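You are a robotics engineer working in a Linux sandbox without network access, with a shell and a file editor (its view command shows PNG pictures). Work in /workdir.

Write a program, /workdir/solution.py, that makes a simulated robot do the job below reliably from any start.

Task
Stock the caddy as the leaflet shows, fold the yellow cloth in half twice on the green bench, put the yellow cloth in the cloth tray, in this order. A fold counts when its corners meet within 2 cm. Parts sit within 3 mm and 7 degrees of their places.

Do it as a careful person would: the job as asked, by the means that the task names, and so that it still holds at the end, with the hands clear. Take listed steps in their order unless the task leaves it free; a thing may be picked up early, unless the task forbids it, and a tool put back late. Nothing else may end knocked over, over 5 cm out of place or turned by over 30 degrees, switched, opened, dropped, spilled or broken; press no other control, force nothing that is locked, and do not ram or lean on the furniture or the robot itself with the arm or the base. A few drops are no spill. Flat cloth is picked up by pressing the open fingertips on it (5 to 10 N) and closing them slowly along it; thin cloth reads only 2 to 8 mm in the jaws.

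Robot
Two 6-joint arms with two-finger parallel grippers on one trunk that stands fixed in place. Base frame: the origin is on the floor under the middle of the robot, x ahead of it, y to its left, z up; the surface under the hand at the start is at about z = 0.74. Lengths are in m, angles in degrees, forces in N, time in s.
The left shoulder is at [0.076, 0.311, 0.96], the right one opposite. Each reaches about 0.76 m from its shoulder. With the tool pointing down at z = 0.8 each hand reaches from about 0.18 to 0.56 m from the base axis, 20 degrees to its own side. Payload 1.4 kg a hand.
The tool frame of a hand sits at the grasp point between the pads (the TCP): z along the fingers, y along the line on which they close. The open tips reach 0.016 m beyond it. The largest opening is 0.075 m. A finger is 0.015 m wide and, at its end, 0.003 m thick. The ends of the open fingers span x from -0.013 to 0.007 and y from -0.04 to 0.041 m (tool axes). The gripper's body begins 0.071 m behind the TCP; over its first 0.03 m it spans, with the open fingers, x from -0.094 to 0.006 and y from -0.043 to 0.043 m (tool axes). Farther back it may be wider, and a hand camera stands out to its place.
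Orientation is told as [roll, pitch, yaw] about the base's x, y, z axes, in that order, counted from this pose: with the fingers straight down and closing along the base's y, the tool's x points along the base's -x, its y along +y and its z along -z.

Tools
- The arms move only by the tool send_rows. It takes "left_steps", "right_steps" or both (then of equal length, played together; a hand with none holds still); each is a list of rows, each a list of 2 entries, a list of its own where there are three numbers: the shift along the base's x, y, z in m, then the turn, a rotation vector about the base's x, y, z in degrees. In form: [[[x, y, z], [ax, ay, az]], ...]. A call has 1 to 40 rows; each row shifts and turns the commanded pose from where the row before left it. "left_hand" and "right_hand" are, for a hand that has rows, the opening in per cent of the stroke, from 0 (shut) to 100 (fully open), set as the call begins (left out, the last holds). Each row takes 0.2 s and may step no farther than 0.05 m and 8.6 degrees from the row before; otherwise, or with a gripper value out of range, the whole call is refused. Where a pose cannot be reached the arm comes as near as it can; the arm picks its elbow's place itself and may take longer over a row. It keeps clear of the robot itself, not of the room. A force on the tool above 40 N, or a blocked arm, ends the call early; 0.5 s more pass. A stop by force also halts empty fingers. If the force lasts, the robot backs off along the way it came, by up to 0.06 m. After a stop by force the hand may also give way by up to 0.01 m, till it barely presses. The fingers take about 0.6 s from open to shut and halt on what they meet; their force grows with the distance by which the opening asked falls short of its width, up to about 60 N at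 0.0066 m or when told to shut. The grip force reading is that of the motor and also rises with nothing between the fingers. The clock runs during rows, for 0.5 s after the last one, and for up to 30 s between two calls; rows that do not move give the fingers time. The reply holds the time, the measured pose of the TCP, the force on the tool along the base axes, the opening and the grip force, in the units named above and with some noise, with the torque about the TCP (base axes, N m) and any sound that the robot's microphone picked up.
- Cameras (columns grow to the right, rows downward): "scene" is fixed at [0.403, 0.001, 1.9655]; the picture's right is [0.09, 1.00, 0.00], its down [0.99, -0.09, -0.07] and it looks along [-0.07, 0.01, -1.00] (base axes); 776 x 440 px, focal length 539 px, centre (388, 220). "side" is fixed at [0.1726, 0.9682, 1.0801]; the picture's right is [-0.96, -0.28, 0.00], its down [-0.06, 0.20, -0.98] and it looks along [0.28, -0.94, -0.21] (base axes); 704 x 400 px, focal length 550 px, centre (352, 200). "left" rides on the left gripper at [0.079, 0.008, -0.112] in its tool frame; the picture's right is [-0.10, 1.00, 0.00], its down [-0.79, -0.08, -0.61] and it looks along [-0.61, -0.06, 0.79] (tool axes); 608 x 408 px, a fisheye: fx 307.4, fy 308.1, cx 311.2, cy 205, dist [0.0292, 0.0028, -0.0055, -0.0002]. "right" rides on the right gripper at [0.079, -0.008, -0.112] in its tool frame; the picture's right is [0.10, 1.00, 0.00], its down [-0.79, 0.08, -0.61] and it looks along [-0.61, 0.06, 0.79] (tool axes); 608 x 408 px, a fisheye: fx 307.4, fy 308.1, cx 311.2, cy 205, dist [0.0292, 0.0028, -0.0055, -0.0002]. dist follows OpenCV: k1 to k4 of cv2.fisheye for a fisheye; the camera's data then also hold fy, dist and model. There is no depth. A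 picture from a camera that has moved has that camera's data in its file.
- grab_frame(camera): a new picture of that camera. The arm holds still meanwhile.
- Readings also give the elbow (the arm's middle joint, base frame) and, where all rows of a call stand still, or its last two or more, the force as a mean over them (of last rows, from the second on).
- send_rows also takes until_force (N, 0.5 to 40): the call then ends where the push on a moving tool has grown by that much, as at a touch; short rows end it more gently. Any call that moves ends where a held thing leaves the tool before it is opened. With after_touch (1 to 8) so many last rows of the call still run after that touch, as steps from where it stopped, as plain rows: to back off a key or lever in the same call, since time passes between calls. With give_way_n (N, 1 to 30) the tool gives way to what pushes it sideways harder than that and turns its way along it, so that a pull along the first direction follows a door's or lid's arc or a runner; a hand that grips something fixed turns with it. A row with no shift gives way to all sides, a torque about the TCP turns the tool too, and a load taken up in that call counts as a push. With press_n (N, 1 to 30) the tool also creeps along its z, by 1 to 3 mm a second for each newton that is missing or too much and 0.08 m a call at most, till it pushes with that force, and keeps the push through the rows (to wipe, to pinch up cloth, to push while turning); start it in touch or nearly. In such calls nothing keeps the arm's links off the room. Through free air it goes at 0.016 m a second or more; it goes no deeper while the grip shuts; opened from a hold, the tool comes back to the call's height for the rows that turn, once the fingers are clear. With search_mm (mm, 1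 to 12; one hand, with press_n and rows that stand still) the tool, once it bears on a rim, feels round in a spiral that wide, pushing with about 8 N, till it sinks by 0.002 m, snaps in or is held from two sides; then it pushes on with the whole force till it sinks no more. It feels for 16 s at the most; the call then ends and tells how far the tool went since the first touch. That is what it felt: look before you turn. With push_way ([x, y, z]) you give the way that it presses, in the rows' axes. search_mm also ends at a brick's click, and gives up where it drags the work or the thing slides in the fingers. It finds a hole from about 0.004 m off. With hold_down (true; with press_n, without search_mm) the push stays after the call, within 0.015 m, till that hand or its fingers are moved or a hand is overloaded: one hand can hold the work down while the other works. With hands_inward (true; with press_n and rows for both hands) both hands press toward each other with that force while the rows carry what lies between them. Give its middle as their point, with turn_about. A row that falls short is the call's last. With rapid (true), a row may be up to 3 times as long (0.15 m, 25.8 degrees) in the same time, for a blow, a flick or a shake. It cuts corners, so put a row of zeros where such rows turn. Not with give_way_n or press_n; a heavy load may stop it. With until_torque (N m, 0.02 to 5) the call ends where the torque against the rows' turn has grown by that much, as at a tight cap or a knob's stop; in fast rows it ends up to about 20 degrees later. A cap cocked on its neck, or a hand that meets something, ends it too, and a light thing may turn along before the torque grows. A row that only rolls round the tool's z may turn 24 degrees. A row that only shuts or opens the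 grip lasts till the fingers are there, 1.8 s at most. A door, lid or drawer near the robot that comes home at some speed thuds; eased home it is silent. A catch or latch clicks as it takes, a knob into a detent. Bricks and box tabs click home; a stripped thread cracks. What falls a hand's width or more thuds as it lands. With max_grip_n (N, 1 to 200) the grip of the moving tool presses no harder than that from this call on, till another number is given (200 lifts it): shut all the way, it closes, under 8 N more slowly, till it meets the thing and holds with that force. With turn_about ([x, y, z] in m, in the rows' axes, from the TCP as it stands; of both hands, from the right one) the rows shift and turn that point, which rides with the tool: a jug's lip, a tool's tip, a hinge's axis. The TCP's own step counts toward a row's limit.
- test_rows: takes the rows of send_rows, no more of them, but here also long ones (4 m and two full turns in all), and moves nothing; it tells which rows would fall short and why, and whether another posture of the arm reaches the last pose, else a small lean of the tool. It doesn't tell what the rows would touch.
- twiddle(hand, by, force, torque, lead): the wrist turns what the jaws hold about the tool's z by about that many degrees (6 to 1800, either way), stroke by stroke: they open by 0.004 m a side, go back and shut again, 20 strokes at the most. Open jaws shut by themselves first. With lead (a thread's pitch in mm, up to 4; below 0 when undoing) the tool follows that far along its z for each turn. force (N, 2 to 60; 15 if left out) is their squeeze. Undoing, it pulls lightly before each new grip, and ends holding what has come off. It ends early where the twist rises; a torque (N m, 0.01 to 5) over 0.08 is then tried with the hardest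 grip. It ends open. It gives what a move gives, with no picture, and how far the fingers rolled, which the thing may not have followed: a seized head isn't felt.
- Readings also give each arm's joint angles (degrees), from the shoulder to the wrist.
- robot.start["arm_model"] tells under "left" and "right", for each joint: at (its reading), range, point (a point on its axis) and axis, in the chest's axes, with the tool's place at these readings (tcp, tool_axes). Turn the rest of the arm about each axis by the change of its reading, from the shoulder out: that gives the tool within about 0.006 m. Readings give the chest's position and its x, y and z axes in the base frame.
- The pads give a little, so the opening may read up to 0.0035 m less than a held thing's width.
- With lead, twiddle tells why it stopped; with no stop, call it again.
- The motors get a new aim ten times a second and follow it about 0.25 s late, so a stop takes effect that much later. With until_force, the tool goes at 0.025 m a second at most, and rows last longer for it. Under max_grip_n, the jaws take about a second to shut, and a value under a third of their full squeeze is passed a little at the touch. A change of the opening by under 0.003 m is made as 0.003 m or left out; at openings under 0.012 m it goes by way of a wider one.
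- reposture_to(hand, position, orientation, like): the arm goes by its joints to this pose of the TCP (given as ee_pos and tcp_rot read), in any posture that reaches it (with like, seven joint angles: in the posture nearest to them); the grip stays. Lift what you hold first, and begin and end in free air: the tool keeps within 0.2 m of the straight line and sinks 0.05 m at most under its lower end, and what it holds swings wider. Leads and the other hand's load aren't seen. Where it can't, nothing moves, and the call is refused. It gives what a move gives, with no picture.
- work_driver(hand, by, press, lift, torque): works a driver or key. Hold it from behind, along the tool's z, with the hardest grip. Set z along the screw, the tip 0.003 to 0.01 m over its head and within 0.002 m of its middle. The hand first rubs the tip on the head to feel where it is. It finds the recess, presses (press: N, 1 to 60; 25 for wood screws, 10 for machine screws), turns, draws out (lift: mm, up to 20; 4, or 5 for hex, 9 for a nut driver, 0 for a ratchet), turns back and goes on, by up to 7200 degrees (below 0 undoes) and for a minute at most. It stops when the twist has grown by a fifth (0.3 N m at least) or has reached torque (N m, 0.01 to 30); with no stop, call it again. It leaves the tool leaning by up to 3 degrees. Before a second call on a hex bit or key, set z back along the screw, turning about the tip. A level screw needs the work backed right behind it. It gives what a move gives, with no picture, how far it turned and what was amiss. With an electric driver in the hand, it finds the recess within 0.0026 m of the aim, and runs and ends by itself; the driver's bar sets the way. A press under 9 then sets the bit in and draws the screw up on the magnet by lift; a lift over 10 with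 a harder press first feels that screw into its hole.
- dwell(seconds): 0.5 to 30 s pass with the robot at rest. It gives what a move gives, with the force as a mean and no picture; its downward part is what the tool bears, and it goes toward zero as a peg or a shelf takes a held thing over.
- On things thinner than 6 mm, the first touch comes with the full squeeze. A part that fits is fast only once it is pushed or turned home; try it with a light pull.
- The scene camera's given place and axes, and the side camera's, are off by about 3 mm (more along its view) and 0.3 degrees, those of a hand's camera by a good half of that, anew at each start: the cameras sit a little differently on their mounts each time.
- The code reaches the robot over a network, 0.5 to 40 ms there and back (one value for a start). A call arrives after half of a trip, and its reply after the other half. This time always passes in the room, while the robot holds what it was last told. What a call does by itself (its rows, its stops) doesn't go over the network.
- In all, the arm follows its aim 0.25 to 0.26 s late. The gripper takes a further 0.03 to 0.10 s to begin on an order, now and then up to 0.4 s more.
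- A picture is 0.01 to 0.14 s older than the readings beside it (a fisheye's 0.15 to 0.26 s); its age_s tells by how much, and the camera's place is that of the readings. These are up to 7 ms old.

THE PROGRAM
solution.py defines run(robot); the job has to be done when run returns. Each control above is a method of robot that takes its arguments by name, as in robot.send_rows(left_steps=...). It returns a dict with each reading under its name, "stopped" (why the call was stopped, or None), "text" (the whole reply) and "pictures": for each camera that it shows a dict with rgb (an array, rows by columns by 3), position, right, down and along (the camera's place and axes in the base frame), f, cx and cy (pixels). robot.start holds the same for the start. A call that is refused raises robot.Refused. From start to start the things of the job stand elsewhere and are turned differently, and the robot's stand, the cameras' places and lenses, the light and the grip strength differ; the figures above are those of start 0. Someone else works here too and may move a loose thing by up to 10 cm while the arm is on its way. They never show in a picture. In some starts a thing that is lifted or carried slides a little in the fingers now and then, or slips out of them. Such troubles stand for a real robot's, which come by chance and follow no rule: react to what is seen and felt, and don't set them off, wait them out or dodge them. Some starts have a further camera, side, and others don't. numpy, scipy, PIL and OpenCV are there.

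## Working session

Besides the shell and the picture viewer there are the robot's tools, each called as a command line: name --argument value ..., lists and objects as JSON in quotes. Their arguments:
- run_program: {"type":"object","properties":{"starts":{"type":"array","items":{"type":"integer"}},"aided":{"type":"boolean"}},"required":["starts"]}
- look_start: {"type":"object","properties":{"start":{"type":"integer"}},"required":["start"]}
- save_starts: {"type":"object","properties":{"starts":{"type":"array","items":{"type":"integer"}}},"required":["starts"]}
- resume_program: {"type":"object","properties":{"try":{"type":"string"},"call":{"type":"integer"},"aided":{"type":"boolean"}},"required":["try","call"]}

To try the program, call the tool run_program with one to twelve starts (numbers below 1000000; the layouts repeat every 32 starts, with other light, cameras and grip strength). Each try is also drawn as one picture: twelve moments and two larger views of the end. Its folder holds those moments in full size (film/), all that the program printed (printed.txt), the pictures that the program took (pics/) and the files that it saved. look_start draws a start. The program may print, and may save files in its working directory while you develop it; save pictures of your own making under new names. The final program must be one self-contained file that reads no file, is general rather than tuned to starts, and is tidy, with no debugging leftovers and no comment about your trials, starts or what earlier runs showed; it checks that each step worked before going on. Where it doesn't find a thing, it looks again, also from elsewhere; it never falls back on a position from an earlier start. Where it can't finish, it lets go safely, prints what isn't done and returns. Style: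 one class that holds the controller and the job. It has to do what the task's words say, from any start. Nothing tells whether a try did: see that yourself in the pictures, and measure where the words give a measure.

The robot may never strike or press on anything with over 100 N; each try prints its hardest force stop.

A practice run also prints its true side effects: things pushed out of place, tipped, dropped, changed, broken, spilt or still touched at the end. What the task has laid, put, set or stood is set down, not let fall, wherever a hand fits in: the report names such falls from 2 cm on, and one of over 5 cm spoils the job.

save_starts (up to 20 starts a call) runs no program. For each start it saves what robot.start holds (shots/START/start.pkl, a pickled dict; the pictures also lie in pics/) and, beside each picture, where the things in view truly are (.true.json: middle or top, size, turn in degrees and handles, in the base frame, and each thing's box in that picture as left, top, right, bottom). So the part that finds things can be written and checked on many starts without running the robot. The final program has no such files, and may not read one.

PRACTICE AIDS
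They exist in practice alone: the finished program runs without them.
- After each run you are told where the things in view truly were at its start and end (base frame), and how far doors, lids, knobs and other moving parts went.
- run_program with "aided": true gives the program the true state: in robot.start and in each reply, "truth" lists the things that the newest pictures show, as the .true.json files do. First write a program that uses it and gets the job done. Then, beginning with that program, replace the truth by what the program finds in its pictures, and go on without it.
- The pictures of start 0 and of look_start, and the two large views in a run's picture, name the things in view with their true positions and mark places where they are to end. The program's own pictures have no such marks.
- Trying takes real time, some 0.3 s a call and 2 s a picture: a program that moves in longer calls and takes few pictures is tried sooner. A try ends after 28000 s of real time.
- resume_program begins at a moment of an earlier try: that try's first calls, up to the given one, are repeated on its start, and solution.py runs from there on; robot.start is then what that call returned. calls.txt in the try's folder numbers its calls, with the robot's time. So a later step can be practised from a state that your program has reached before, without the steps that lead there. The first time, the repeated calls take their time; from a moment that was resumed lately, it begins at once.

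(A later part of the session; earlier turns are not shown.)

```bash
cd /workdir; cat src/d_caddy.py; cat dev/dbg.py; cat dev/x4.py; cat dev/x5.py; cat dev/x2.py; cat dev/v_.py | head -c 1500
```

```text
    # ---- finding the things

    def look_from_above(self):
        """Parks the arms and brings all that the scene camera shows up to date."""
        self.park(*HANDS)
        seen = self.look("scene")
        for name in KINDS:
            if name in self.things and name not in seen and self.things[name].parent is None:
                self.find(name, within=0.14) or self.find(name)
            elif name not in self.things:
                self.find(name)
            if name == "tray" and self.leaflet is None:
                self.leaflet = find_leaflet(self.view, self.bodies())
                mask_out(self.view, [] if self.leaflet is None else [self.leaflet])
        self.overview = self.view

    def search_for(self, name):
        """Finds a thing that is not where it was: from above, then with a hand from several sides."""
        hand = "right" if name == "tray" else "left"
        last = self.frame(name)[:3, 3] if name in self.things else None
        if name in ITEMS:
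            self.things.pop(name, None)
        if not self.children(hand):
            self.look_from_above()
            if name in self.view.seen or name in ITEMS and self.find(name, lying=True):
                return
        places = [] if last is None else [(last, 0.0), (last, 0.35), (last, -0.35)]
        places += [(SHOULDER[hand] + reach * heading_vector(angle * DEG), 0.0)
                   for reach in (0.3, 0.5) for angle in (30, 0, -20 if hand == "right" else -30)]
        for place, side in places:
            if name in self.peer(hand, place, side) or self.find(name) or name in ITEMS and self.find(name, lying=True):
                return
        raise RuntimeError(f"the {name} is nowhere to be seen")

    def confirm(self, hand, name):
        """Looks with a hand. True if the thing is where it was thought, False if it had to be found anew."""
        lying = not self.upright(name)
        if name in self.look(hand):
            quality = self.view.seen[name].quality
            return name not in ITEMS or quality > 0.7 or not self.find(name, 0.015, lying, better_than=quality + 0.1)
        if not self.find(name, 0.14, lying):
            self.search_for(name)
        return False

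    def upright(self, name):
        return self.frame(name)[2, 2] > 0.9

    # ---- choosing how to hold an item

    def socket(self, name):
        return self.frame("caddy") @ pose(np.r_[ITEMS[name].socket, FLOOR] * MM)

    @staticmethod
    def width(name, grasp):
        """An item's width between the fingers, which grasp it at this pose in its own frame."""
        kind = ITEMS[name]
        return 2 * (kind.half.max() if kind.round else abs(grasp[:2, 1]) @ kind.half)

    def best_placing(self, name, seat, grasp, obstacles):
        """The least strain with which a grasp sets an item on a seat, and the item's turn about its axis for that."""
        spins = [pose(rotation=rot_z(angle * DEG)) for angle in range(0, 360, 10 if ITEMS[name].round else 180)]
        strains = [strain_of("left", seat @ spin @ grasp, self.width(name, grasp) + 8 * MM, obstacles) for spin in spins]
        return min(strains), spins[np.argmin(strains)]

    @staticmethod
    def grasps(name, upright):
        """Groups of grasps in an item's frame, which hold it alike but for its symmetry, each with its strain."""
        kind = ITEMS[name]
        for hold, (tilt, back) in itertools.product(kind.holds, UPRIGHT_GRASPS if upright else LYING_GRASPS):
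            for headings in [np.arange(0, 360, 10)] if kind.round else [(0, 180), (90, 270)]:
                group = [pose((hold * UP - back * np.sign(tilt) * heading_vector(heading * DEG)) * MM,
                              leaning(heading * DEG, tilt * DEG)) for heading in headings]
                if hand_distance(apply(inv(group[0]), kind.points), STROKE).min() > 2 * MM:
                    yield group, (((tilt - 12) / 35) ** 2 if upright else (back / 8) ** 2) + abs(hold - kind.holds[0]) / 8

    def plan(self, name, start, seat):
        """The least strain with which an item goes from start to seat in one grasp, and that grasp."""
        obstacles = self.obstacles(name)
        best = Bag(strain=np.inf, grasp=None, seat=seat)
        for group, strain in self.grasps(name, min(start[2, 2], seat[2, 2]) > 0.9):
            if strain < best.strain:
                strain += self.best_placing(name, seat, group[0], obstacles)[0]
            if strain < best.strain:
                opening = self.width(name, group[0]) + 16 * MM
                strains = [strain + strain_of("left", start @ grasp, opening, obstacles) for grasp in group]
                if min(strains) < best.strain:
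                    best.strain, best.grasp = min(strains), group[np.argmin(strains)]
        return best

    def free_spots(self, name):
        """A few places on the bench, apart from each other, where the left hand has room to set an item down."""
        places = lattice(np.arange(0.2, 0.7, 0.02), np.arange(-0.2, 0.7, 0.02))
        room = np.minimum(room_map(self.overview, "bench")(places) + 0.025, 0.1)
        room = np.minimum(room, cKDTree(self.obstacles(name)[:, :2]).query(places)[0])
        reach = norm(places - SHOULDER["left"][:2], axis=1)
        merit = np.where((room > 0.055) & (places[:, 0] > 0.25) & (reach < 0.5), room - 0.3 * abs(reach - 0.36), -1)
        spots = []
        while len(spots) < 3 and merit.max() > -1:
            spots.append(np.r_[places[merit.argmax()], 0])
            merit[norm(places - spots[-1][:2], axis=1) < 0.1] = -1
        return spots

    def stopovers(self, name, lying=False):
        """Poses on the bench, each with the strain that it takes to get the item from there into its socket."""
        options = []
        for spot in self.free_spots(name):
            standing = [shifted(frame, spot) for frame in resting(ITEMS[name], False)[::4]]
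            standing = [(seat, self.plan(name, seat, self.socket(name)).strain) for seat in standing]
            if lying:
                seat, strain = min(standing, key=lambda option: option[1])
                laid = [shifted(frame, spot) for frame in resting(ITEMS[name], True)[::3]]
                standing = [(frame, strain + self.plan(name, frame, seat).strain) for frame in laid]
            options += [option for option in standing if option[1] < np.inf]
        return options

    def route(self, name):
        """The next move of an item: into its socket if that is easy, else to a stopover on the bench."""
        start = self.frame(name)
        direct = self.plan(name, start, self.socket(name))
        moves = [(direct.strain, Bag(grasp=direct.grasp, seat=None))] if self.upright(name) else []
        for lying in (False,) if self.upright(name) else (False, True):
            if min((strain for strain, _ in moves), default=np.inf) > (8 if self.upright(name) else 30):
                for seat, onward in self.stopovers(name, lying):
                    move = self.plan(name, start, seat)
                    moves.append((move.strain + onward + 4, move))
        strain, move = min(moves, key=lambda option: option[0], default=(np.inf, None))
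        if strain == np.inf:
            raise RuntimeError(f"there is no way to take hold of the {name}")
        return move

    # ---- stocking the caddy

    def held(self, name):
        """The left tool's pose in the frame of an item."""
        return inv(self.frame(name)) @ self.frame("left")

    def pick(self, name, grasp):
        """Takes an item off the bench. False if it has moved meanwhile, so that the grasp must be chosen anew."""
        def goal(height):
            return shifted(self.frame(name) @ grasp, height * UP)

        width, planned = self.width(name, grasp), goal(0)
        self.grip({"left": width + 16 * MM})
        self.travel({"left": goal(0.075)})
        for height in (0.04, 0.0):
            if not self.confirm("left", name) or norm(goal(0)[:3, 3] - planned[:3, 3]) > 0.012:
                return False
            self.move({"left": goal(height)}, pace=0.015)
        for _ in range(3):
            if name not in self.look("left"):
                raise RuntimeError(f"the {name} is not between the fingers")
            if norm(goal(0)[:3, 3] - self.frame("left")[:3, 3]) < 3.5 * MM:
                break
            self.move({"left": goal(0)})
        self.grip({"left": 0}, force=ITEMS[name].squeeze, rows=5)
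        if not 0.7 * width - 2 * MM < self.arms["left"].gap < width + 5 * MM:
            raise RuntimeError(f"the fingers did not close on the {name}")
        self.attach(name, "left")
        closing = self.held(name)[:3, 1]
        self.things[name].local[1, 3] -= apply(inv(self.held(name)), self.held(name)[2, 3] * UP)[1]
        self.loosen(name, np.diag(np.square([0.5 * MM] * 3 + [1.5 * DEG] * 2 + [2 * DEG * (not ITEMS[name].round)]))
                    + np.outer(*[np.r_[closing * 2 * MM, 0, 0, 0]] * 2))
        self.look("left")
        self.move({"left": shifted(self.frame("left"), 0.03 * UP)}, pace=0.015)
        self.check_hold(name)
        return True

    def check_hold(self, name):
        """Looks with the left hand, makes sure that it still holds the item, and gives the names of the things seen."""
        for _ in range(2):
            seen = self.look("left")
            if name in seen and self.arms["left"].gap > ITEMS[name].half.min():
                return seen
        raise RuntimeError(f"the {name} has slipped")

    def let_go(self, name, parent, seat):
        """Opens the fingers from an item that rests on a seat, and draws them up."""
        self.grip({"left": self.width(name, self.held(name)) + 8 * MM}, rows=3)
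        self.enter(name, parent, seat, resting_doubt(seat, (0.7 if parent else 3) * MM, 1 * DEG))
        self.move({"left": shifted(self.frame("left"), 0.06 * UP)}, pace=0.015)
        if name not in self.look("left") and name not in self.look("left"):
            raise RuntimeError(f"the {name} did not stay where it was put")

    def set_down(self, name, seat=None):
        """Sets the held item on the bench, by default where it is easiest to carry on from."""
        options = [(seat, 0)] if seat is not None else self.stopovers(name) or self.stopovers(name, lying=True)
        placings = [(*self.best_placing(name, seat, self.held(name), self.obstacles()), seat, onward)
                    for seat, onward in options]
        strain, spin, seat, _ = min(placings, key=lambda placing: placing[0] + placing[3], default=[np.inf] * 4)
        if strain == np.inf:
            raise RuntimeError(f"there is no room to set the {name} down")
        self.travel({"left": shifted(seat @ spin, 0.03 * UP) @ self.held(name)})
        for height in (0.008, -0.002):
            self.check_hold(name)
            self.move({"left": shifted(seat @ spin, height * UP) @ self.held(name)}, pace=0.008)
        self.check_hold(name)
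        self.let_go(name, None, shifted(seat @ spin, (self.frame(name) - seat)[:3, 3] * (1, 1, 0)))

    def insert(self, name):
        """Puts the held item into its socket, or on the bench if the socket cannot be reached with this hold."""
        def lower(height, pace):
            self.move({"left": shifted(self.socket(name) @ spin, height * UP) @ self.held(name)}, pace=pace)
            if "caddy" not in self.check_hold(name) and "caddy" not in self.check_hold(name):
                raise RuntimeError("the caddy has been moved")
            return apply(inv(self.socket(name)), self.frame(name)[:3, 3])

        depth = (RIM - FLOOR) * MM
        strain, spin = self.best_placing(name, self.socket(name), self.held(name), self.obstacles())
        if strain == np.inf:
            return self.set_down(name)
        self.travel({"left": shifted(self.socket(name) @ spin, (depth + 0.03) * UP) @ self.held(name)})
        if not self.confirm("left", "caddy"):
            return
        for _ in range(8):
            if norm(lower(depth + 0.005, 0.012)[:2]) < 4 * MM and lower(depth - 0.009, 0.006)[2] < depth - 0.005:
                break
            lower(depth + 0.015, 0.012)
        else:
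            raise RuntimeError(f"the {name} does not enter its socket")
        if not any(lower(-push, 0.008)[2] < 2.5 * MM for push in (0.002, 0.005, 0.008)):
            raise RuntimeError(f"the {name} does not reach the bottom of its socket")
        self.let_go(name, "caddy", self.socket(name) @ spin)

    def stocked(self, name):
        return name in self.things and self.things[name].parent == "caddy"

    def regain(self, name):
        """After a setback: lifts the hand clear, and finds out whether it still holds the item or where that is."""
        holding = self.children("left") and self.arms["left"].gap > ITEMS[name].half.min()
        if not holding:
            self.grip({"left": min(self.arms["left"].gap + 12 * MM, STROKE)})
        self.move({"left": shifted(self.frame("left"), 0.035 * UP)}, pace=0.015)
        if holding:
            return
        self.enter(name, "caddy", self.socket(name), resting_doubt(self.socket(name), 0.7 * MM, 1 * DEG))
        self.peer("left", self.socket(name)[:3, 3])
        if not convincing(self.view.seen.get(name), 0.5):
            self.search_for(name)

    def stock(self, name):
        """Brings an item into its socket from wherever it is."""
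        upset = False
        for _ in range(8):
            try:
                if upset:
                    upset = False
                    self.regain(name)
                if name not in self.things:
                    self.search_for(name)
                if self.stocked(name):
                    return True
                if self.children("left"):
                    self.insert(name)
                    continue
                move = self.route(name)
                if self.pick(name, move.grasp) and move.seat is not None:
                    self.set_down(name, move.seat)
            except RuntimeError as trouble:
                print(f"{name}: {trouble}")
                upset = True
        return self.stocked(name) and not upset

    def stock_caddy(self):
        """Stocks the caddy in the leaflet's steps. Within a step the far sockets come first, which leaves most room."""
        self.look_from_above()
        for name in KINDS:
            if name not in self.things:
                self.search_for(name)
        for side in (0.3, -0.3):
            self.peer("left", self.frame("caddy")[:3, 3], side)
        for step in LEAFLET_STEPS:
            for name in sorted(step, key=lambda name: -norm(self.socket(name)[:2, 3] - SHOULDER["left"][:2])):
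                if not self.stock(name):
                    raise RuntimeError(f"the {name} is not in the caddy")


import pickle,time,traceback
np.set_printoptions(precision=1,suppress=True,linewidth=220)
TN={'caddy':'caddy','tray':'cloth tray','tissue pack':'blue tissue pack','dropper bottle':'dropper bottle','air blower':'red air blower','finger cot jar':'finger cot jar','swab tube':'swab tube','inspection torch':'purple inspection torch'}
LOG=[]
_print=print
def note(*a): LOG.append(' '.join(map(str,a)))
def print(*a,**k): note('PRINT',*a);_print(*[str(x)[:150] for x in a])
class Tap:
    def __init__(s,robot): s.r=robot;s.start=robot.start;s.Refused=robot.Refused;s.log=[('start',{},robot.start)];s.truth={};s.time=0;s.n=0
    def __getattr__(s,k):
        def f(**kw):
            r=getattr(s.r,k)(**kw);s.log.append((k,kw,r));s.time=r.get('time',s.time);s.n+=1
            for t in r.get('truth') or []:
                if t['name']!='cloth tray' or 'top' in t: s.truth[t['name']]=t
            if k!='test_rows':
                ex=[l for l in r['text'].split('\n') if k!='grab_frame' and (not l.startswith(('left_','right_','chest','time','left joints','right joints')))]
                if ex or r['stopped']: note('    TEXT',k,r['stopped'],ex)
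            return r
        return f
class Dbg(Job):
    def say(s,*a): note('[%d %.0f]'%(s.robot.n,s.robot.time),*a)
    def measure(s,camera,name,extra=None):
        f=Job.measure(s,camera,name,extra)
        if f is not None: s.notes.append('%s%s %.2f/%.2f/%.1f'%(name[:3],'' if name in s.view.seen else '!',f.edges,f.quality,f.surprise))
        return f
    notes=[]
    def look(s,camera):
        s.notes=[];t=time.time();r=Job.look(s,camera);s.say('look',camera,'%.1fs'%(time.time()-t),'; '.join(s.notes))
        s.robot.log.append(('state',dict(camera=camera,eye=s.eye(camera),frames={n:s.frame(n) for n in [*HANDS,*s.things]},seen=r,leaflet=s.leaflet,gap={h:s.arms[h].gap for h in HANDS},parents={n:t.parent for n,t in s.things.items()}),None));return r
    def find(s,name,*a,**k):
        s.notes=[];r=Job.find(s,name,*a,**k);s.say('find',name,a,k,r,s.frame(name)[:3,3]*1000 if r else '',s.notes);return r
    def follow(s,paths,**kw):
        Job.follow(s,paths,**kw)
        if VERBOSE: s.say('  move',*['%s %s err %s'%(h,s.frame(h)[:3,3]*1000,(s.frame(h)[:3,3]-forward(h,p[-1])[:3,3])*1000) for h,p in paths.items()])
    def terr(s,n):
        t=s.robot.truth.get(TN[n])
        if t is None: return None
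        return (apply(s.frame(n),KINDS[n].height/2*UP)-t.get('centre',t.get('top')))*1000
VERBOSE=False
def run(robot):
    tap=Tap(robot);j=Dbg(tap)
    try: experiment(j)
    except Exception as e: note(traceback.format_exc());_print('EXC',repr(e)[:200])
    finally: pickle.dump(tap.log,open('log.pkl','wb'));open('log.txt','w').write('\n'.join(LOG)+'\n')
def cl(j,tag,*cams):
    if tag not in('start','FOLD1','FOLD2','TRAY','survey','apex','pressed'):
        for c in (*cams[:1],*(['scene'] if tag in('laid','over') else [])): j.robot.grab_frame(camera=c)
    t=j.robot.truth.get('yellow cloth');c=np.array(t['own_corners'])*1000
    j.say('CLOTH',tag,c.round().astype(int).tolist(),'top',t.get('top_z'),'open',t.get('lies_open'))
    r=lambda v:v.round().astype(int).tolist()
    if tag=='FOLD1': print(tag,(c[0]-c[3]).round(),(c[1]-c[2]).round())
    if tag in('FOLD2','TRAY'): print(tag,[r(x-c.mean(0)) for x in c],round(max(norm(a-b) for a in c for b in c)))
    return c
Dbg.cl=cl
VAR={}
def experiment(j):
    for h in HANDS: j.take_aim(h)
    j.look_from_above()
    c=cl(j,'start');V=VAR[min(VAR,key=lambda k:norm(j.scene_pose[:3,3]-k))];P.update(V);print(V)
    for side in (.3,-.4): j.peer('left',j.frame('caddy')[:3,3],side)
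    j.fold_once()
    j.fold_twice();j.stow_cloth()
    j.look_from_above();cl(j,'TRAY')
def trial(j,hand,edge,corner,inset=.07,tilt=0,w=.045,gap=.008,lean=4,f=7,g=7.5,plough=0,lift=True,tag='',turn=0):
    for tl in (tilt,tilt+10,tilt+20,tilt+30,tilt+40):
        hold=j.edge_hold(edge,corner,inset,-90,tl)
        def goal(h,gp=gap,ln=lean): return {hand:shifted(j.held_frame(hold)@pose((gp,0,0),rot_y(ln*DEG))@pose((-w/2,0,0))@hold.grasp,h*UP)}
        if j.course_strain(hand,[goal(0)[hand],goal(.06)[hand]],j.obstacles())<np.inf: break
    else: j.say('SKIP');return
    j.grip({hand:w});j.travel(goal(.11))
    for h in (.04,None):
        j.look(hand);j.sight_cloth(roughness=2.5*MM)
        if h: j.move(goal(h),pace=.02)
    j.move(goal(.012),pace=.02);push=(-f*UP,TIP)
    j.move(goal(0),pace=.006,push=push,settle=2)
    j.robot.grab_frame(camera=hand);n0=j.robot.n;c0=np.array(j.robot.truth['yellow cloth']['own_corners'])
    if plough:
        j.follow({hand:[inverse(hand,goal(0,gap-plough*k/4,lean+turn*k/4)[hand]) for k in range(1,5)]},pace=.006,push=push,pushing=True,settle=2)
    j.robot.grab_frame(camera=hand) if plough else None
    j.grip({hand:0},force=g,rows=12 if g<8 else 6);soft=j.arms[hand].gap;j.grip({hand:0});firm=j.arms[hand].gap
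    j.robot.grab_frame(camera=hand)
    E=j.held_frame(hold);d=w/2-gap+plough;res='-'
    if lift:
        try:
            j.carry({hand:[x@hold.grasp for x in j.course(E,(d+.003,.018,0),(.06,.09,0))]},pace=.015)
            j.robot.grab_frame(camera=hand);c=np.array(j.robot.truth['yellow cloth']['own_corners'])
            top,bot=(1,2) if edge==0 else (0,3)
            res='top %d bot %d'%(1000*(c[top,2]-.74),1000*(c[bot,2]-.74))+(' BOTH' if c[bot,2]>.765 else ' one' if c[top,2]>.77 else ' none')
            j.carry({hand:[x@hold.grasp for x in j.course(E,(.06,.09,0),(d-.008,.03,0),(d-.012,.006,0))]},pace=.015)
        except RuntimeError: res+=' lost'
    else: j.move({hand:shifted(j.frame(hand),.004*UP)})
    j.say('TRIAL',n0,tag,hand[0],'in %d tilt %d w %d gap %d lean %g f %d g %d pl %d'%(inset*1000,tl,w*1000,gap*1000,lean,f,g,plough*1000),'soft %.1f firm %.1f'%(soft*1000,firm*1000),res)
    j.grip({hand:.03},rows=3);j.rise([hand],.06)
def experiment(j):
    for h in HANDS: j.take_aim(h)
    j.look_from_above()
    c=cl(j,'start');V=VAR[min(VAR,key=lambda k:norm(j.scene_pose[:3,3]-k))];P.update(V['P'])
    for side in (.3,-.4): j.peer('left',j.frame('caddy')[:3,3],side)
    if V['pre']:
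        j.survey_cloth()
        for hand,edge,corner in (('right',0,1),('left',2,2)):
            for side in (.25,-.25): j.peer(hand,j.corners().mean(0),side);j.sight_cloth()
            trial(j,hand,edge,corner,lean=2.5,lift=False,tag='pre');j.park(hand)
    j.fold_once()
    for k,t in enumerate(V['T']):
        j.survey_cloth(2.5*MM);cl(j,'FOLD1' if k==0 else 'survey')
        hand,edge,corner=(('right',0,1),('left',2,2))[k%2]
        trial(j,hand,edge,corner,tag='P' if V['pre'] and k<2 else 'N' if k<2 else 'again',**t)
def wrapm(name):
    f=getattr(Job,name)
    def g(s,*a,**k):
        t=time.time()
        try: r=f(s,*a,**k)
        except RuntimeError as e: s.say('<<',name,a[:1],'FAILED',e);raise
        if name=='route': s.say('== route',a[0],'tilt %.0f'%(np.arccos(-r.grasp[2,2])/DEG),None if r.seat is None else r.seat[:3,3]*1000,'%.1fs'%(time.time()-t))
        else: s.say('<<',name,a[:1],r,'gap %.1f'%(1000*s.arms['left'].gap))
        return r
    setattr(Dbg,name,g)
for n in ('route','pick','insert','set_down','regain','search_for','let_go'): wrapm(n)
_ch=Dbg.check_hold
def ch(s,n):
    r=_ch(s,n);e=apply(inv(s.socket(n)),s.frame(n)[:3,3])*1000
    if norm(e)<60: s.say('     at',n,e,'tip %.1f'%(np.arccos(min(1,s.frame(n)[2,2]))/DEG),'F',s.arms['left'].force)
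    return r
Dbg.check_hold=ch
def experiment(j):
    for h in HANDS: j.take_aim(h)
    j.stock_caddy()
    j.look_from_above()
    print('STOCKED',sum(n in j.view.seen and j.stocked(n) for n in ITEMS))
VAR={(0.0482, -0.2628, 2.2126): {'P': {'off': (0.05, 0.07)}, 'pre': 0, 'T': [{'inset': 0.07}, {'lean': 7, 'inset': 0.07}, {'w': 0.06, 'gap': 0.006, 'lean': 6, 'plough': 0.02, 'inset': 0.045}, {'w': 0.055, 'lean': 6, 'f': 14, 'g': 25, 'inset': 0.045}]}, (0.1325, -0.4108, 2.1674): {'P': {'off': (0.05, 0.07)}, 'pre': 1, 'T': [{'inset': 0.07}, {'inset': 0.07}, {'f': 14, 'g': 25, 'inset': 0.045}, {'f': 14, 'g': 25, 'inset': 0.045}]}, (0.0875, -0.2556, 1.9353): {'P': {'off': (0.06, 0.07)}, 'pre': 0, 'T': [{'w': 0.06, 'gap': 0.006, 'lean': 6, 'plough': 0.02, 'inset': 0.07}, {'f': 14, 'g': 25, 'inset': 0.07}, {'inset': 0.045}, {'w': 0.065, 'lean': 4.5, 'inset': 0.045}]}, (0.0179, 0.0189, 2.2859): {'P': {'off': (0.05, 0.07)}, 'pre': 1, 'T': [{'f': 14, 'g': 25, 'inset': 0.07}, {'f': 14, 'g': 25, 'inset': 0.07}, {'w': 0.04, 'gap': -0.012, 'lean': 1, 'f': 14, 'g': 25, 'inset': 0.045}, {'w': 0.04, 'gap': -0.012, 'lean': 1, 'f': 14, 'g': 25, 'inset': 0.045}]}, (0.1656, -0.1057, 1.8593): {'P': {'off': (0.06, 0.07)}, 'pre': 0, 'T': [{'w': 0.04, 'gap': -0.012, 'lean': 1, 'f': 14, 'g': 25, 'inset': 0.07}, {'w': 0.065, 'lean': 4.5, 'inset': 0.07}, {'lean': 7, 'inset': 0.045}, {'w': 0.045, 'gap': 0.006, 'lean': 8, 'plough': 0.015, 'f': 10, 'g': 25, 'inset': 0.045}]}, (0.1386, 0.3702, 2.2171): {'P': {'off': (0.06, 0.07)}, 'pre': 1, 'T': [{'lean': 7, 'inset': 0.07}, {'lean': 7, 'inset': 0.07}, {'w': 0.055, 'lean': 6, 'f': 14, 'g': 25, 'inset': 0.045}, {'w': 0.055, 'lean': 6, 'f': 14, 'g': 25, 'ins
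```

```bash
cd /workdir; for s in 7 10 3 35; do echo "== $s"; grep -hE "PLAN1|PINCH|CLOTH|SIGHT" runs/023_start$s/log.txt | sed -n '6,40p' | cut -c1-220 | awk '/FOLD1/{print; exit} {print}'; done; grep -h "PRINT FOLD1" runs/023_start*/log.txt
```

```text
== 7
[19 48] SIGHT right [(1, 0), (1, 1), (2, 1), (2, 2)] [ 349.8 -137.8] [646.1 -96.2] [626.8 168.1] [326.1 163.1] z -0.1
[20 52] PLAN1 1.9 [ 428.2 -165.9  405.   129.2] [18, 18]
[24 63] SIGHT left [(0, 0), (0, 3), (1, 0), (1, 1), (2, 1), (2, 2), (3, 3)] [ 349.8 -138.6] [645.8 -96.1] [626.4 167.9] [326.3 162.8] z 0.4
[25 63] SIGHT right [(0, 3), (1, 0), (1, 1), (2, 1), (2, 2), (3, 2), (3, 3)] [ 350.8 -138.1] [646.7 -95.1] [626.7 168.7] [327.1 163.6] z 0.7
[27 66] SIGHT left [(0, 0), (0, 3), (1, 0), (1, 1), (2, 2), (3, 2), (3, 3)] [ 350.8 -138.5] [646.5 -95.2] [626.5 168.4] [327.1 162.5] z -0.0
[28 66] SIGHT right [(0, 0), (0, 3), (1, 0), (1, 1), (2, 1), (2, 2), (3, 2), (3, 3)] [ 351.4 -137.5] [646.8 -94.5] [626.9 169. ] [327.4 162.5] z -2.1
[30 67] SIGHT left [(0, 3), (1, 0), (1, 1), (3, 2), (3, 3)] [ 351.3 -137.6] [646.6 -94.7] [626.6 169. ] [327.3 162. ] z 0.4
[31 67] SIGHT right [(0, 0), (0, 3), (2, 1), (2, 2), (3, 3)] [ 351.2 -137.3] [646.5 -94.6] [626.6 169.2] [327.3 162.1] z 0.2
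[32 70] CLOTH pressed [[330, 161, 741], [353, -134, 741], [646, -95, 741], [625, 171, 741]] top 0.765 open 0.95
[34 76] PINCH left soft 5.5 firm 1.8 [-1.1  1.3  9.9] right soft 2.3 firm 2.3 [-1.1 -1.9 10.2]
[35 76] CLOTH pinched [[322, 139, 752], [359, -115, 763], [630, -114, 741], [609, 183, 741]] top 0.771 open 0.93
[37 83] CLOTH lifted [[270, 105, 844], [295, -155, 862], [434, -180, 741], [424, 117, 741]] top 0.867 open 0.56
[38 83] SIGHT left [(1, 1), (2, 1), (2, 2)] [ 438.3 -175.5] [425.5 118.7] z -0.2
[39 83] SIGHT right [(1, 1), (2, 1), (2, 2)] [ 437.7 -176. ] [426.  118.2] z 0.5
[39 83] CLOTH apex [[270, 105, 844], [295, -155, 862], [434, -180, 741], [424, 117, 741]] top 0.867 open 0.56
[41 86] SIGHT left [(1, 1), (2, 1), (2, 2)] [ 438.6 -176.6] [425.8 117.2] z -0.2
[42 86] SIGHT right [(1, 0), (1, 1), (2, 1)] [ 437.6 -176.4] [426.2 117.2] z -0.1
[42 86] CLOTH apex [[350, 103, 796], [354, -159, 817], [435, -180, 741], [424, 117, 741]] top 0.821 open 0.54
[45 88] CLOTH laid [[389, 102, 755], [399, -158, 772], [436, -182, 741], [441, 115, 741]] top 0.777 open 0.51
[48 91] CLOTH swept [[389, 103, 752], [388, -172, 756], [436, -182, 741], [445, 115, 741]] top 0.761 open 0.52
[51 100] SIGHT scene [(0, 0), (0, 3), (1, 0), (1, 1), (2, 1), (2, 2), (3, 2), (3, 3)] [ 291.6 -181.2] [ 439.  -181.3] [447.5 115.5] [296.5 117. ] z 0.0
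[51 100] CLOTH FOLD1 [[389, 103, 752], [388, -172, 756], [436, -182, 741], [445, 115, 741]] top 0.761 open 0.52
== 10
[19 56] SIGHT right [(1, 0), (1, 1), (2, 1), (2, 2)] [ 448.8 -233.1] [ 749.  -226.9] [760.2  39.2] [458.7  68. ] z -0.3
[20 60] PLAN1 5.4 [ 508.7 -189.8  513.5  106.2] [24, 18]
[24 72] SIGHT left [(0, 0), (0, 3), (1, 0), (1, 1), (2, 1), (3, 3)] [ 448.2 -233.5] [ 749.1 -226.7] [760.4  39.1] [459.8  67.8] z -0.2
[25 72] SIGHT right [(0, 3), (1, 0), (1, 1), (2, 1), (2, 2), (3, 2), (3, 3)] [ 448.8 -233.3] [ 749.9 -226.3] [760.4  39. ] [461.   68.6] z 0.3
[27 74] SIGHT left [(0, 0), (0, 3), (1, 0), (1, 1), (3, 2), (3, 3)] [ 449.  -233.4] [ 749.7 -226.4] [760.6  38.9] [461.4  68.7] z -0.8
[28 74] SIGHT right [(0, 0), (0, 3), (1, 0), (1, 1), (2, 1), (2, 2), (3, 2), (3, 3)] [ 449.4 -232.4] [ 749.9 -225.8] [760.7  39.2] [461.8  69.3] z -1.5
[30 76] SIGHT left [(0, 0), (0, 3), (1, 0), (1, 1), (3, 2), (3, 3)] [ 449.8 -232.5] [ 749.9 -226. ] [760.9  39.1] [462.1  69.2] z 0.7
[31 76] SIGHT right [(0, 0), (0, 3), (2, 1), (2, 2), (3, 3)] [ 449.8 -232.2] [ 749.9 -226. ] [761.2  39.3] [462.2  69.1] z -0.3
[32 79] CLOTH pressed [[458, 70, 741], [450, -225, 741], [744, -221, 741], [754, 46, 741]] top 0.765 open 0.94
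[34 86] PINCH left soft 2.4 firm 2.1 [-1.3  0.6 10.5] right soft 2.4 firm 1.8 [ 1.2 -0.1  7.3]
[35 86] CLOTH pinched [[450, 45, 750], [458, -205, 766], [727, -237, 741], [742, 57, 741]] top 0.771 open 0.93
[37 93] CLOTH lifted [[359, 85, 855], [374, -164, 865], [501, -203, 741], [522, 94, 741]] top 0.869 open 0.55
[38 93] SIGHT left [(1, 0), (1, 1), (2, 1), (2, 2)] [ 507.7 -203. ] [529.5  94.4] z -0.6
[39 93] SIGHT right [(1, 1), (2, 1), (2, 2)] [ 508.7 -204.8] [530.5  93.6] z 0.2
[39 93] CLOTH apex [[359, 85, 855], [374, -164, 865], [501, -203, 741], [522, 94, 741]] top 0.869 open 0.55
[41 95] SIGHT left [(1, 1), (2, 1), (2, 2)] [ 508.9 -205. ] [530.7  93.1] z -0.2
[42 95] SIGHT right [(1, 0), (1, 1), (2, 1)] [ 507.9 -206.6] [530.9  92.8] z 0.1
[42 95] CLOTH apex [[427, 77, 811], [427, -174, 820], [501, -203, 741], [522, 94, 741]] top 0.822 open 0.51
[45 98] CLOTH laid [[483, 74, 778], [471, -178, 775], [501, -203, 741], [523, 94, 741]] top 0.778 open 0.48
[48 101] CLOTH swept [[464, 85, 759], [457, -194, 753], [501, -203, 741], [523, 94, 741]] top 0.77 open 0.49
[52 113] SIGHT scene [(0, 0), (0, 3), (1, 0), (1, 1), (2, 1), (2, 2), (3, 2), (3, 3)] [ 357.9 -196.5] [ 507.9 -209. ] [530.1  90.9] [393.6  98.8] z 0.1
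[52 113] CLOTH FOLD1 [[458, 78, 746], [457, -194, 753], [501, -203, 741], [523, 94, 741]] top 0.765 open 0.49
== 3
[19 49] SIGHT right [(1, 0), (1, 1), (2, 1), (2, 2)] [ 318.9 -118.9] [ 620.2 -105.4] [627.6 161.1] [325.5 182. ] z 1.8
[20 53] PLAN1 3.0 [ 455.  -116.9  461.5  179. ] [22, 22]
[23 60] SIGHT left [(0, 0), (0, 3), (1, 1), (2, 1), (3, 3)] [ 319.5 -119.7] [ 620.  -105.5] [627.2 160.8] [325.6 181.6] z -0.7
[24 60] SIGHT right [(0, 3), (1, 1), (2, 1), (2, 2), (3, 2), (3, 3)] [ 317.3 -119.7] [ 618.6 -105.6] [626.6 160.2] [325.3 182. ] z 0.6
[26 62] SIGHT left [(0, 0), (0, 3), (1, 1), (3, 3)] [ 317.6 -119.8] [ 618.5 -105.7] [626.5 160.1] [325.3 181.9] z -0.0
[27 62] SIGHT right [(0, 3), (1, 1), (2, 1), (2, 2), (3, 2), (3, 3)] [ 316.8 -120. ] [ 618.2 -106.3] [625.9 159.7] [325.3 181.8] z -0.0
[29 64] SIGHT left [(0, 0), (0, 3), (1, 1), (3, 2), (3, 3)] [ 316.8 -119.8] [ 618.  -106.8] [625.4 159.7] [324.5 180.8] z 0.0
[30 64] SIGHT right [(0, 0), (0, 3), (3, 2), (3, 3)] [ 316.1 -119.7] [ 617.7 -106.9] [625.1 159.7] [324.8 180.6] z -0.1
[31 66] CLOTH pressed [[327, 181, 741], [322, -114, 741], [617, -104, 741], [622, 163, 741]] top 0.765 open 0.94
[33 73] PINCH left soft 5.9 firm 5.9 [-2.1  2.1 12.3] right soft 2.5 firm 2.5 [-1.1 -2.5 10. ]
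[34 73] CLOTH pinched [[319, 172, 741], [316, -97, 745], [608, -108, 741], [607, 176, 741]] top 0.758 open 0.91
[36 78] CLOTH lifted [[329, 177, 820], [309, -95, 845], [459, -116, 741], [476, 180, 741]] top 0.851 open 0.56
[37 78] SIGHT left [(1, 0), (1, 1), (2, 1)] [ 460.  -121.1] [477.9 176.4] z -0.3
[38 78] SIGHT right [(1, 1), (2, 1), (2, 2)] [ 457.8 -119.6] [478.2 181.1] z -0.3
[38 78] CLOTH apex [[330, 177, 820], [309, -95, 845], [459, -116, 741], [476, 180, 741]] top 0.851 open 0.56
[40 81] SIGHT left [(1, 1), (2, 1), (2, 2)] [ 457.8 -119.4] [476.5 177. ] z -0.2
[41 81] SIGHT right [(1, 1), (2, 1)] [ 457.  -119.3] [476.9 176.9] z -0.1
[41 81] CLOTH apex [[402, 182, 777], [367, -94, 801], [459, -116, 741], [476, 180, 741]] top 0.808 open 0.52
[44 83] CLOTH laid [[448, 177, 744], [413, -96, 760], [461, -116, 741], [477, 182, 741]] top 0.767 open 0.51
[47 86] CLOTH swept [[446, 181, 744], [468, -105, 745], [460, -116, 741], [479, 182, 741]] top 0.769 open 0.51
[51 97] SIGHT scene [(0, 0), (0, 3), (1, 0), (1, 1), (2, 1), (2, 2), (3, 2), (3, 3)] [ 316.  -108.6] [ 466.3 -120.4] [483.3 180.8] [331.1 187.6] z 0.0
[51 97] CLOTH FOLD1 [[446, 181, 744], [468, -105, 745], [460, -116, 741], [479, 182, 741]] top 0.769 open 0.51
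== 35
[19 37] SIGHT right [(1, 0), (1, 1), (2, 1), (2, 2)] [ 319.6 -111.7] [ 618.4 -100.3] [624.8 168.6] [322.9 188.1] z -0.1
[31 62] SIGHT left [(0, 0), (0, 3), (2, 1), (2, 2)] [ 322.3 -114.1] [ 618.7 -100.6] [624.6 168. ] [322.6 187.4] z -0.4
[33 64] SIGHT left [(0, 0), (0, 3), (1, 1), (2, 1), (2, 2)] [ 323.2 -115.5] [ 618.4 -100.5] [623.8 167.7] [322.2 186.7] z -0.6
[36 68] SIGHT left [(1, 1), (2, 1), (2, 2)] [ 323.1 -115.8] [ 618.  -100.7] [623.8 167.3] [322.  186.8] z -0.1
[38 70] SIGHT left [(1, 1), (2, 1), (2, 2)] [ 322.8 -115.8] [ 617.9 -100.8] [623.6 167.1] [322.  186.8] z -0.1
[50 91] SIGHT scene [(0, 0), (0, 3), (1, 0), (1, 1), (2, 1), (2, 2), (3, 2), (3, 3)] [ 321.1 -116.2] [619.5 -93.2] [623.4 175.8] [327.9 189.3] z 0.0
[52 97] SIGHT left [(1, 1), (2, 1), (2, 2)] [ 321.1 -116.1] [619.4 -93.2] [621.8 175.8] [327.9 187.8] z -0.2
[54 99] SIGHT left [(0, 0), (0, 3), (1, 0), (1, 1), (2, 1), (2, 2)] [ 322.8 -115.6] [619.4 -95.5] [621.5 176. ] [327.7 187.6] z -0.2
[57 111] SIGHT right [(1, 1), (2, 1), (2, 2), (3, 2), (3, 3)] [ 321.7 -116.3] [618.3 -96.9] [621.4 173.5] [326.9 187.9] z -1.1
[59 114] SIGHT right [(1, 0), (1, 1), (2, 1), (2, 2)] [ 322. -116.] [618.4 -94.5] [621.2 174. ] [327. 188.] z 0.3
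[60 119] PLAN1 3.2 [ 458.1 -110.2  462.9  185.8] [22, 22]
[63 126] SIGHT left [(0, 0), (0, 3), (1, 1), (2, 1), (3, 3)] [ 321.8 -116.5] [618.1 -94.5] [621.1 173.8] [327.6 187.8] z -0.6
[64 126] SIGHT right [(0, 3), (1, 0), (1, 1), (2, 1), (2, 2), (3, 2), (3, 3)] [ 318.8 -116.4] [615.7 -93.6] [619.8 174. ] [327.8 186.7] z 1.0
[66 128] SIGHT left [(0, 0), (0, 3), (1, 1), (3, 3)] [ 319.1 -116.4] [615.6 -93.5] [619.8 174. ] [327.4 186.7] z 0.2
[67 128] SIGHT right [(0, 3), (1, 0), (1, 1), (2, 1), (2, 2), (3, 2), (3, 3)] [ 318.  -116.5] [614.9 -94.2] [618.7 174.1] [327.8 186. ] z 0.8
[69 129] SIGHT left [(0, 0), (0, 3), (1, 1), (3, 2), (3, 3)] [ 318.1 -116.5] [614.9 -94.2] [618.7 174. ] [327.6 185.9] z 0.1
[70 129] SIGHT right [(0, 0), (0, 3), (2, 1), (3, 2), (3, 3)] [ 317.8 -116.5] [614.9 -94.5] [618.6 174. ] [327.9 185.9] z 0.3
[71 132] CLOTH pressed [[329, 182, 741], [324, -114, 741], [606, -113, 741], [613, 179, 741]] top 0.756 open 0.97
[73 138] PINCH left soft 2.6 firm 2.6 [-0.5  1.   9.7] right soft 4.1 firm 4.1 [-1.9 -2.5 12.9]
[74 138] CLOTH pinched [[322, 163, 757], [309, -92, 741], [599, -115, 741], [607, 178, 741]] top 0.757 open 0.92
[76 144] CLOTH lifted [[331, 178, 845], [307, -81, 825], [478, -106, 741], [475, 192, 741]] top 0.851 open 0.58
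[77 144] SIGHT left [(1, 0), (1, 1), (2, 1)] [ 477.8 -103.8] [477.1 190.6] z -0.1
[78 144] SIGHT right [(1, 1), (2, 1), (2, 2)] [ 474.3 -101.1] [475.3 195.6] z 0.5
[78 144] CLOTH apex [[331, 178, 845], [306, -80, 825], [478, -106, 741], [475, 192, 741]] top 0.851 open 0.58
[80 146] SIGHT left [(1, 1), (2, 1), (2, 2)] [ 474.8 -101.5] [474.8 193.2] z -0.2
[81 146] SIGHT right [(1, 1), (2, 1)] [ 473.7 -101.2] [474.  193.2] z 0.4
[81 146] CLOTH apex [[400, 186, 799], [376, -74, 781], [478, -106, 741], [475, 192, 741]] top 0.806 open 0.51
[84 148] CLOTH laid [[451, 181, 754], [428, -83, 745], [492, -104, 741], [475, 194, 741]] top 0.772 open 0.51
[87 152] CLOTH swept [[453, 190, 744], [507, -85, 745], [502, -100, 741], [475, 194, 741]] top 0.758 open 0.51
[91 162] SIGHT scene [(0, 0), (0, 3), (1, 0), (1, 1), (2, 1), (2, 2), (3, 2), (3, 3)] [ 356.1 -115.5] [505.  -97.2] [473.9 199.5] [323.9 183.2] z 0.0
[91 162] CLOTH FOLD1 [[453, 190, 744], [508, -85, 745], [503, -101, 741], [474, 195, 741]] top 0.758 open 0.51
PRINT FOLD1 [-65. -16.   5.] [-44.   9.  12.]
PRINT FOLD1 [-10. -10.  20.] [1. 4. 6.]
PRINT FOLD1 [  0. -11.  12.] [-22.  13.  25.]
PRINT FOLD1 [  5. -12.  12.] [-4.  8. 11.]
PRINT FOLD1 [-33.  -1.   3.] [ 8. 11.  4.]
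PRINT FOLD1 [-21.  -5.   3.] [ 5. 16.  4.]
PRINT FOLD1 [ -9. -12.   2.] [ 3. -1. 10.]
PRINT FOLD1 [ 4. -5.  7.] [3. 5. 6.]
PRINT FOLD1 [ -4. -15.   2.] [-4. 12.  8.]
PRINT FOLD1 [  2. -13.  10.] [-2. 17.  5.]
PRINT FOLD1 [  2. -13.   9.] [-1. 14.  1.]
PRINT FOLD1 [-56. -12.  11.] [-48.  10.  15.]
```

```bash
cd /workdir; cat dev/pv.py; cat dev/mk.py; cat dev/var.py; cat dev/sm.sh; cat dev/t1.py; ls runs | tail -30
```

```text
from ov import *
o=eval('dict(%s)'%(sys.argv[2] if len(sys.argv)>2 else ''));ims=[];W=o.get('w',324)
for run,ms in eval(sys.argv[1]):
    n=0;tr=None
    for k,kw,r in load(run):
        if k not in('state','start'): n+=1
        if k=='grab_frame' and (ms(n,kw['camera']) if callable(ms) else n in ms):
            p=r['pictures'][kw['camera']];im=p['rgb']
            if kw['camera'] in('scene','side'):
                c=[t for t in r.get('truth') or [] if t['name']=='yellow cloth'];c=np.array(c[0]['centre']) if c else np.array([.42,-.08,.74])
                u=geo.proj(p,c);s=o.get('s',.3)*p['f']/norm(c-p['position']);M=np.array([[W/2/s,0,W/2-u[0]*W/2/s],[0,W/2/s,W*.336-u[1]*W/2/s]])
                im=cv2.warpAffine(im,M,(W,int(W*.671)),flags=cv2.INTER_CUBIC)
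            else:
                if 'crop' in o: x=o['crop'];im=im[x[1]:x[3],x[0]:x[2]]
                im=cv2.resize(im,(W,int(W*.671)),interpolation=cv2.INTER_AREA)
            im=np.ascontiguousarray((255*(im/255.)**.8).astype(np.uint8));cv2.putText(im,'%s %d %s'%(run,n,kw['camera'][:2]),(3,14),0,.45,(255,255,255),1);ims.append(im)
geo.save(geo.grid(ims[:o.get('n',24)],1300//W),'a');print(len(ims))
import random;random.seed(1)
M=dict(a=dict(),b=dict(lean=7),c=dict(w=.06,gap=.006,lean=6,plough=.02),d=dict(f=14,g=25),e=dict(w=.04,gap=-.012,lean=1,f=14,g=25),f=dict(w=.065,lean=4.5),
 h=dict(w=.055,lean=6,f=14,g=25),i=dict(w=.045,gap=.006,lean=8,plough=.015,f=10,g=25))
plan={7:'0 ab ch',39:'1 aa dd',29:'0 cd af',61:'1 dd ee',3:'0 ef bi',35:'1 bb hh',26:'0 hi ca',58:'0 ba fd',10:'0 dc he',42:'1 ad cc',19:'0 fe ib',51:'0 ih dc'}
V={}
for s,p in plan.items():
    m=p[2:].replace(' ','')
    V[s]=dict(P=dict(off=(random.choice((.05,.06)),.07)),pre=int(p[0]),T=[dict(M[x],inset=.07 if k<2 else .045) for k,x in enumerate(m)])
print(V)
import sys,geo,numpy as np
V=eval(sys.argv[1]);out={}
for i,v in V.items(): out[tuple(float(x) for x in geo.load(i)['pictures']['scene']['position'])]=v
open('v_.py','w').write('VAR='+repr(out)+'\n')
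#!/bin/bash
r=$1; pat=$2; shift; shift
for s in "$@"; do echo == $s; grep -E "PRINT \{|$pat" /workdir/runs/0${r}_start$s/log.txt | sed 's/CLOTH //; s/, /,/g; s/ open .*//; s/  */ /g' | cut -c1-125; done
from main import *;import geo,time,sys,main
np.set_printoptions(precision=0,suppress=True,linewidth=200)
class R: pass
class J(Job):
    def say(s,*a): s.out+=' '+' '.join(map(str,a))
    def cl(s,*a): pass
    def pinch(s,*a): raise StopIteration
    def survey_cloth(s,*a): s.place_cloth(s.C,0,0);return s.C
    def peer(s,*a): pass
    def park(s,*a): pass
    def sight_cloth(s,*a): pass
def one(i):
    r=R();r.start=geo.load(i);j=J(r);T=geo.truth(i);j.out=str(i);j.overview=None
    for n,t in(('caddy','caddy'),('tray','cloth tray')):
        o=T[t];m=o.get('centre',o.get('top'));j.enter(n,None,pose((m[0],m[1],TABLE),rot_z(o['yaw']*DEG)),np.eye(6)*1e-6)
    for n in ITEMS: j.enter(n,'caddy',j.socket(n),np.eye(6)*1e-6)
    v=view_of(r.start['pictures']['scene'],j.tone['scene']);j.leaflet=find_leaflet(v,j.bodies())
    b=T['green bench'];b=np.array(b.get('top',b.get('centre'))[:2])
    j.out+=' edge %d'%(1000*b[0]-395)
    main.room_map=lambda *a:(lambda p:(np.array([.395,.605])-abs(p[...,:2]-b)).min(-1))
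    j.C=np.array(T['yellow cloth']['own_corners'])[[1,2,3,0]];j.C[:,2]=TABLE
    try:
        try: j.fold_once()
        except StopIteration as e: d=e.__traceback__.tb_next.tb_frame.f_locals['best'].drawn;e1=j.edge_frame(d,1,1)@pose((0,.148,0))
        j.C=apply(e1,[(-.145,-.148,0),(0,-.148,0),(0,.148,0),(-.145,.148,0)])
        try: j.fold_twice()
        except StopIteration as e: k=e.__traceback__.tb_next.tb_frame.f_locals['best'].hold.edge
        j.C=apply(e1,[(-.145,-.148,0),(0,-.148,0),(0,0,0),(-.145,0,0)] if k==2 else [(-.145,0,0),(0,0,0),(0,.148,0),(-.145,.148,0)])
        for P['high'] in (.07,.18):
            try: j.stow_cloth()
            except StopIteration as e: pass
            except RuntimeError: j.say('NOSTOW')
    except RuntimeError as e: j.say(e)
    return j.out
import re
for i in range(32): print(re.sub(r'(\.\d)\d+|np.float64',r'\1',one(i)))
021_start39
021_start42
021_start51
021_start58
021_start61
021_start7
022_start10
022_start19
022_start26
022_start29
022_start3
022_start35
022_start39
022_start42
022_start51
022_start58
022_start61
022_start7
023_start10
023_start19
023_start26
023_start29
023_start3
023_start35
023_start39
023_start42
023_start51
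023_start58
023_start61
023_start7
```

```bash
cd /workdir/dev; python pv.py "[('23:7',lambda n,c:30<=n<=51),('23:10',lambda n,c:34<=n<=52)]" "w=324,s=.2,n=24"
```

```text
22
```

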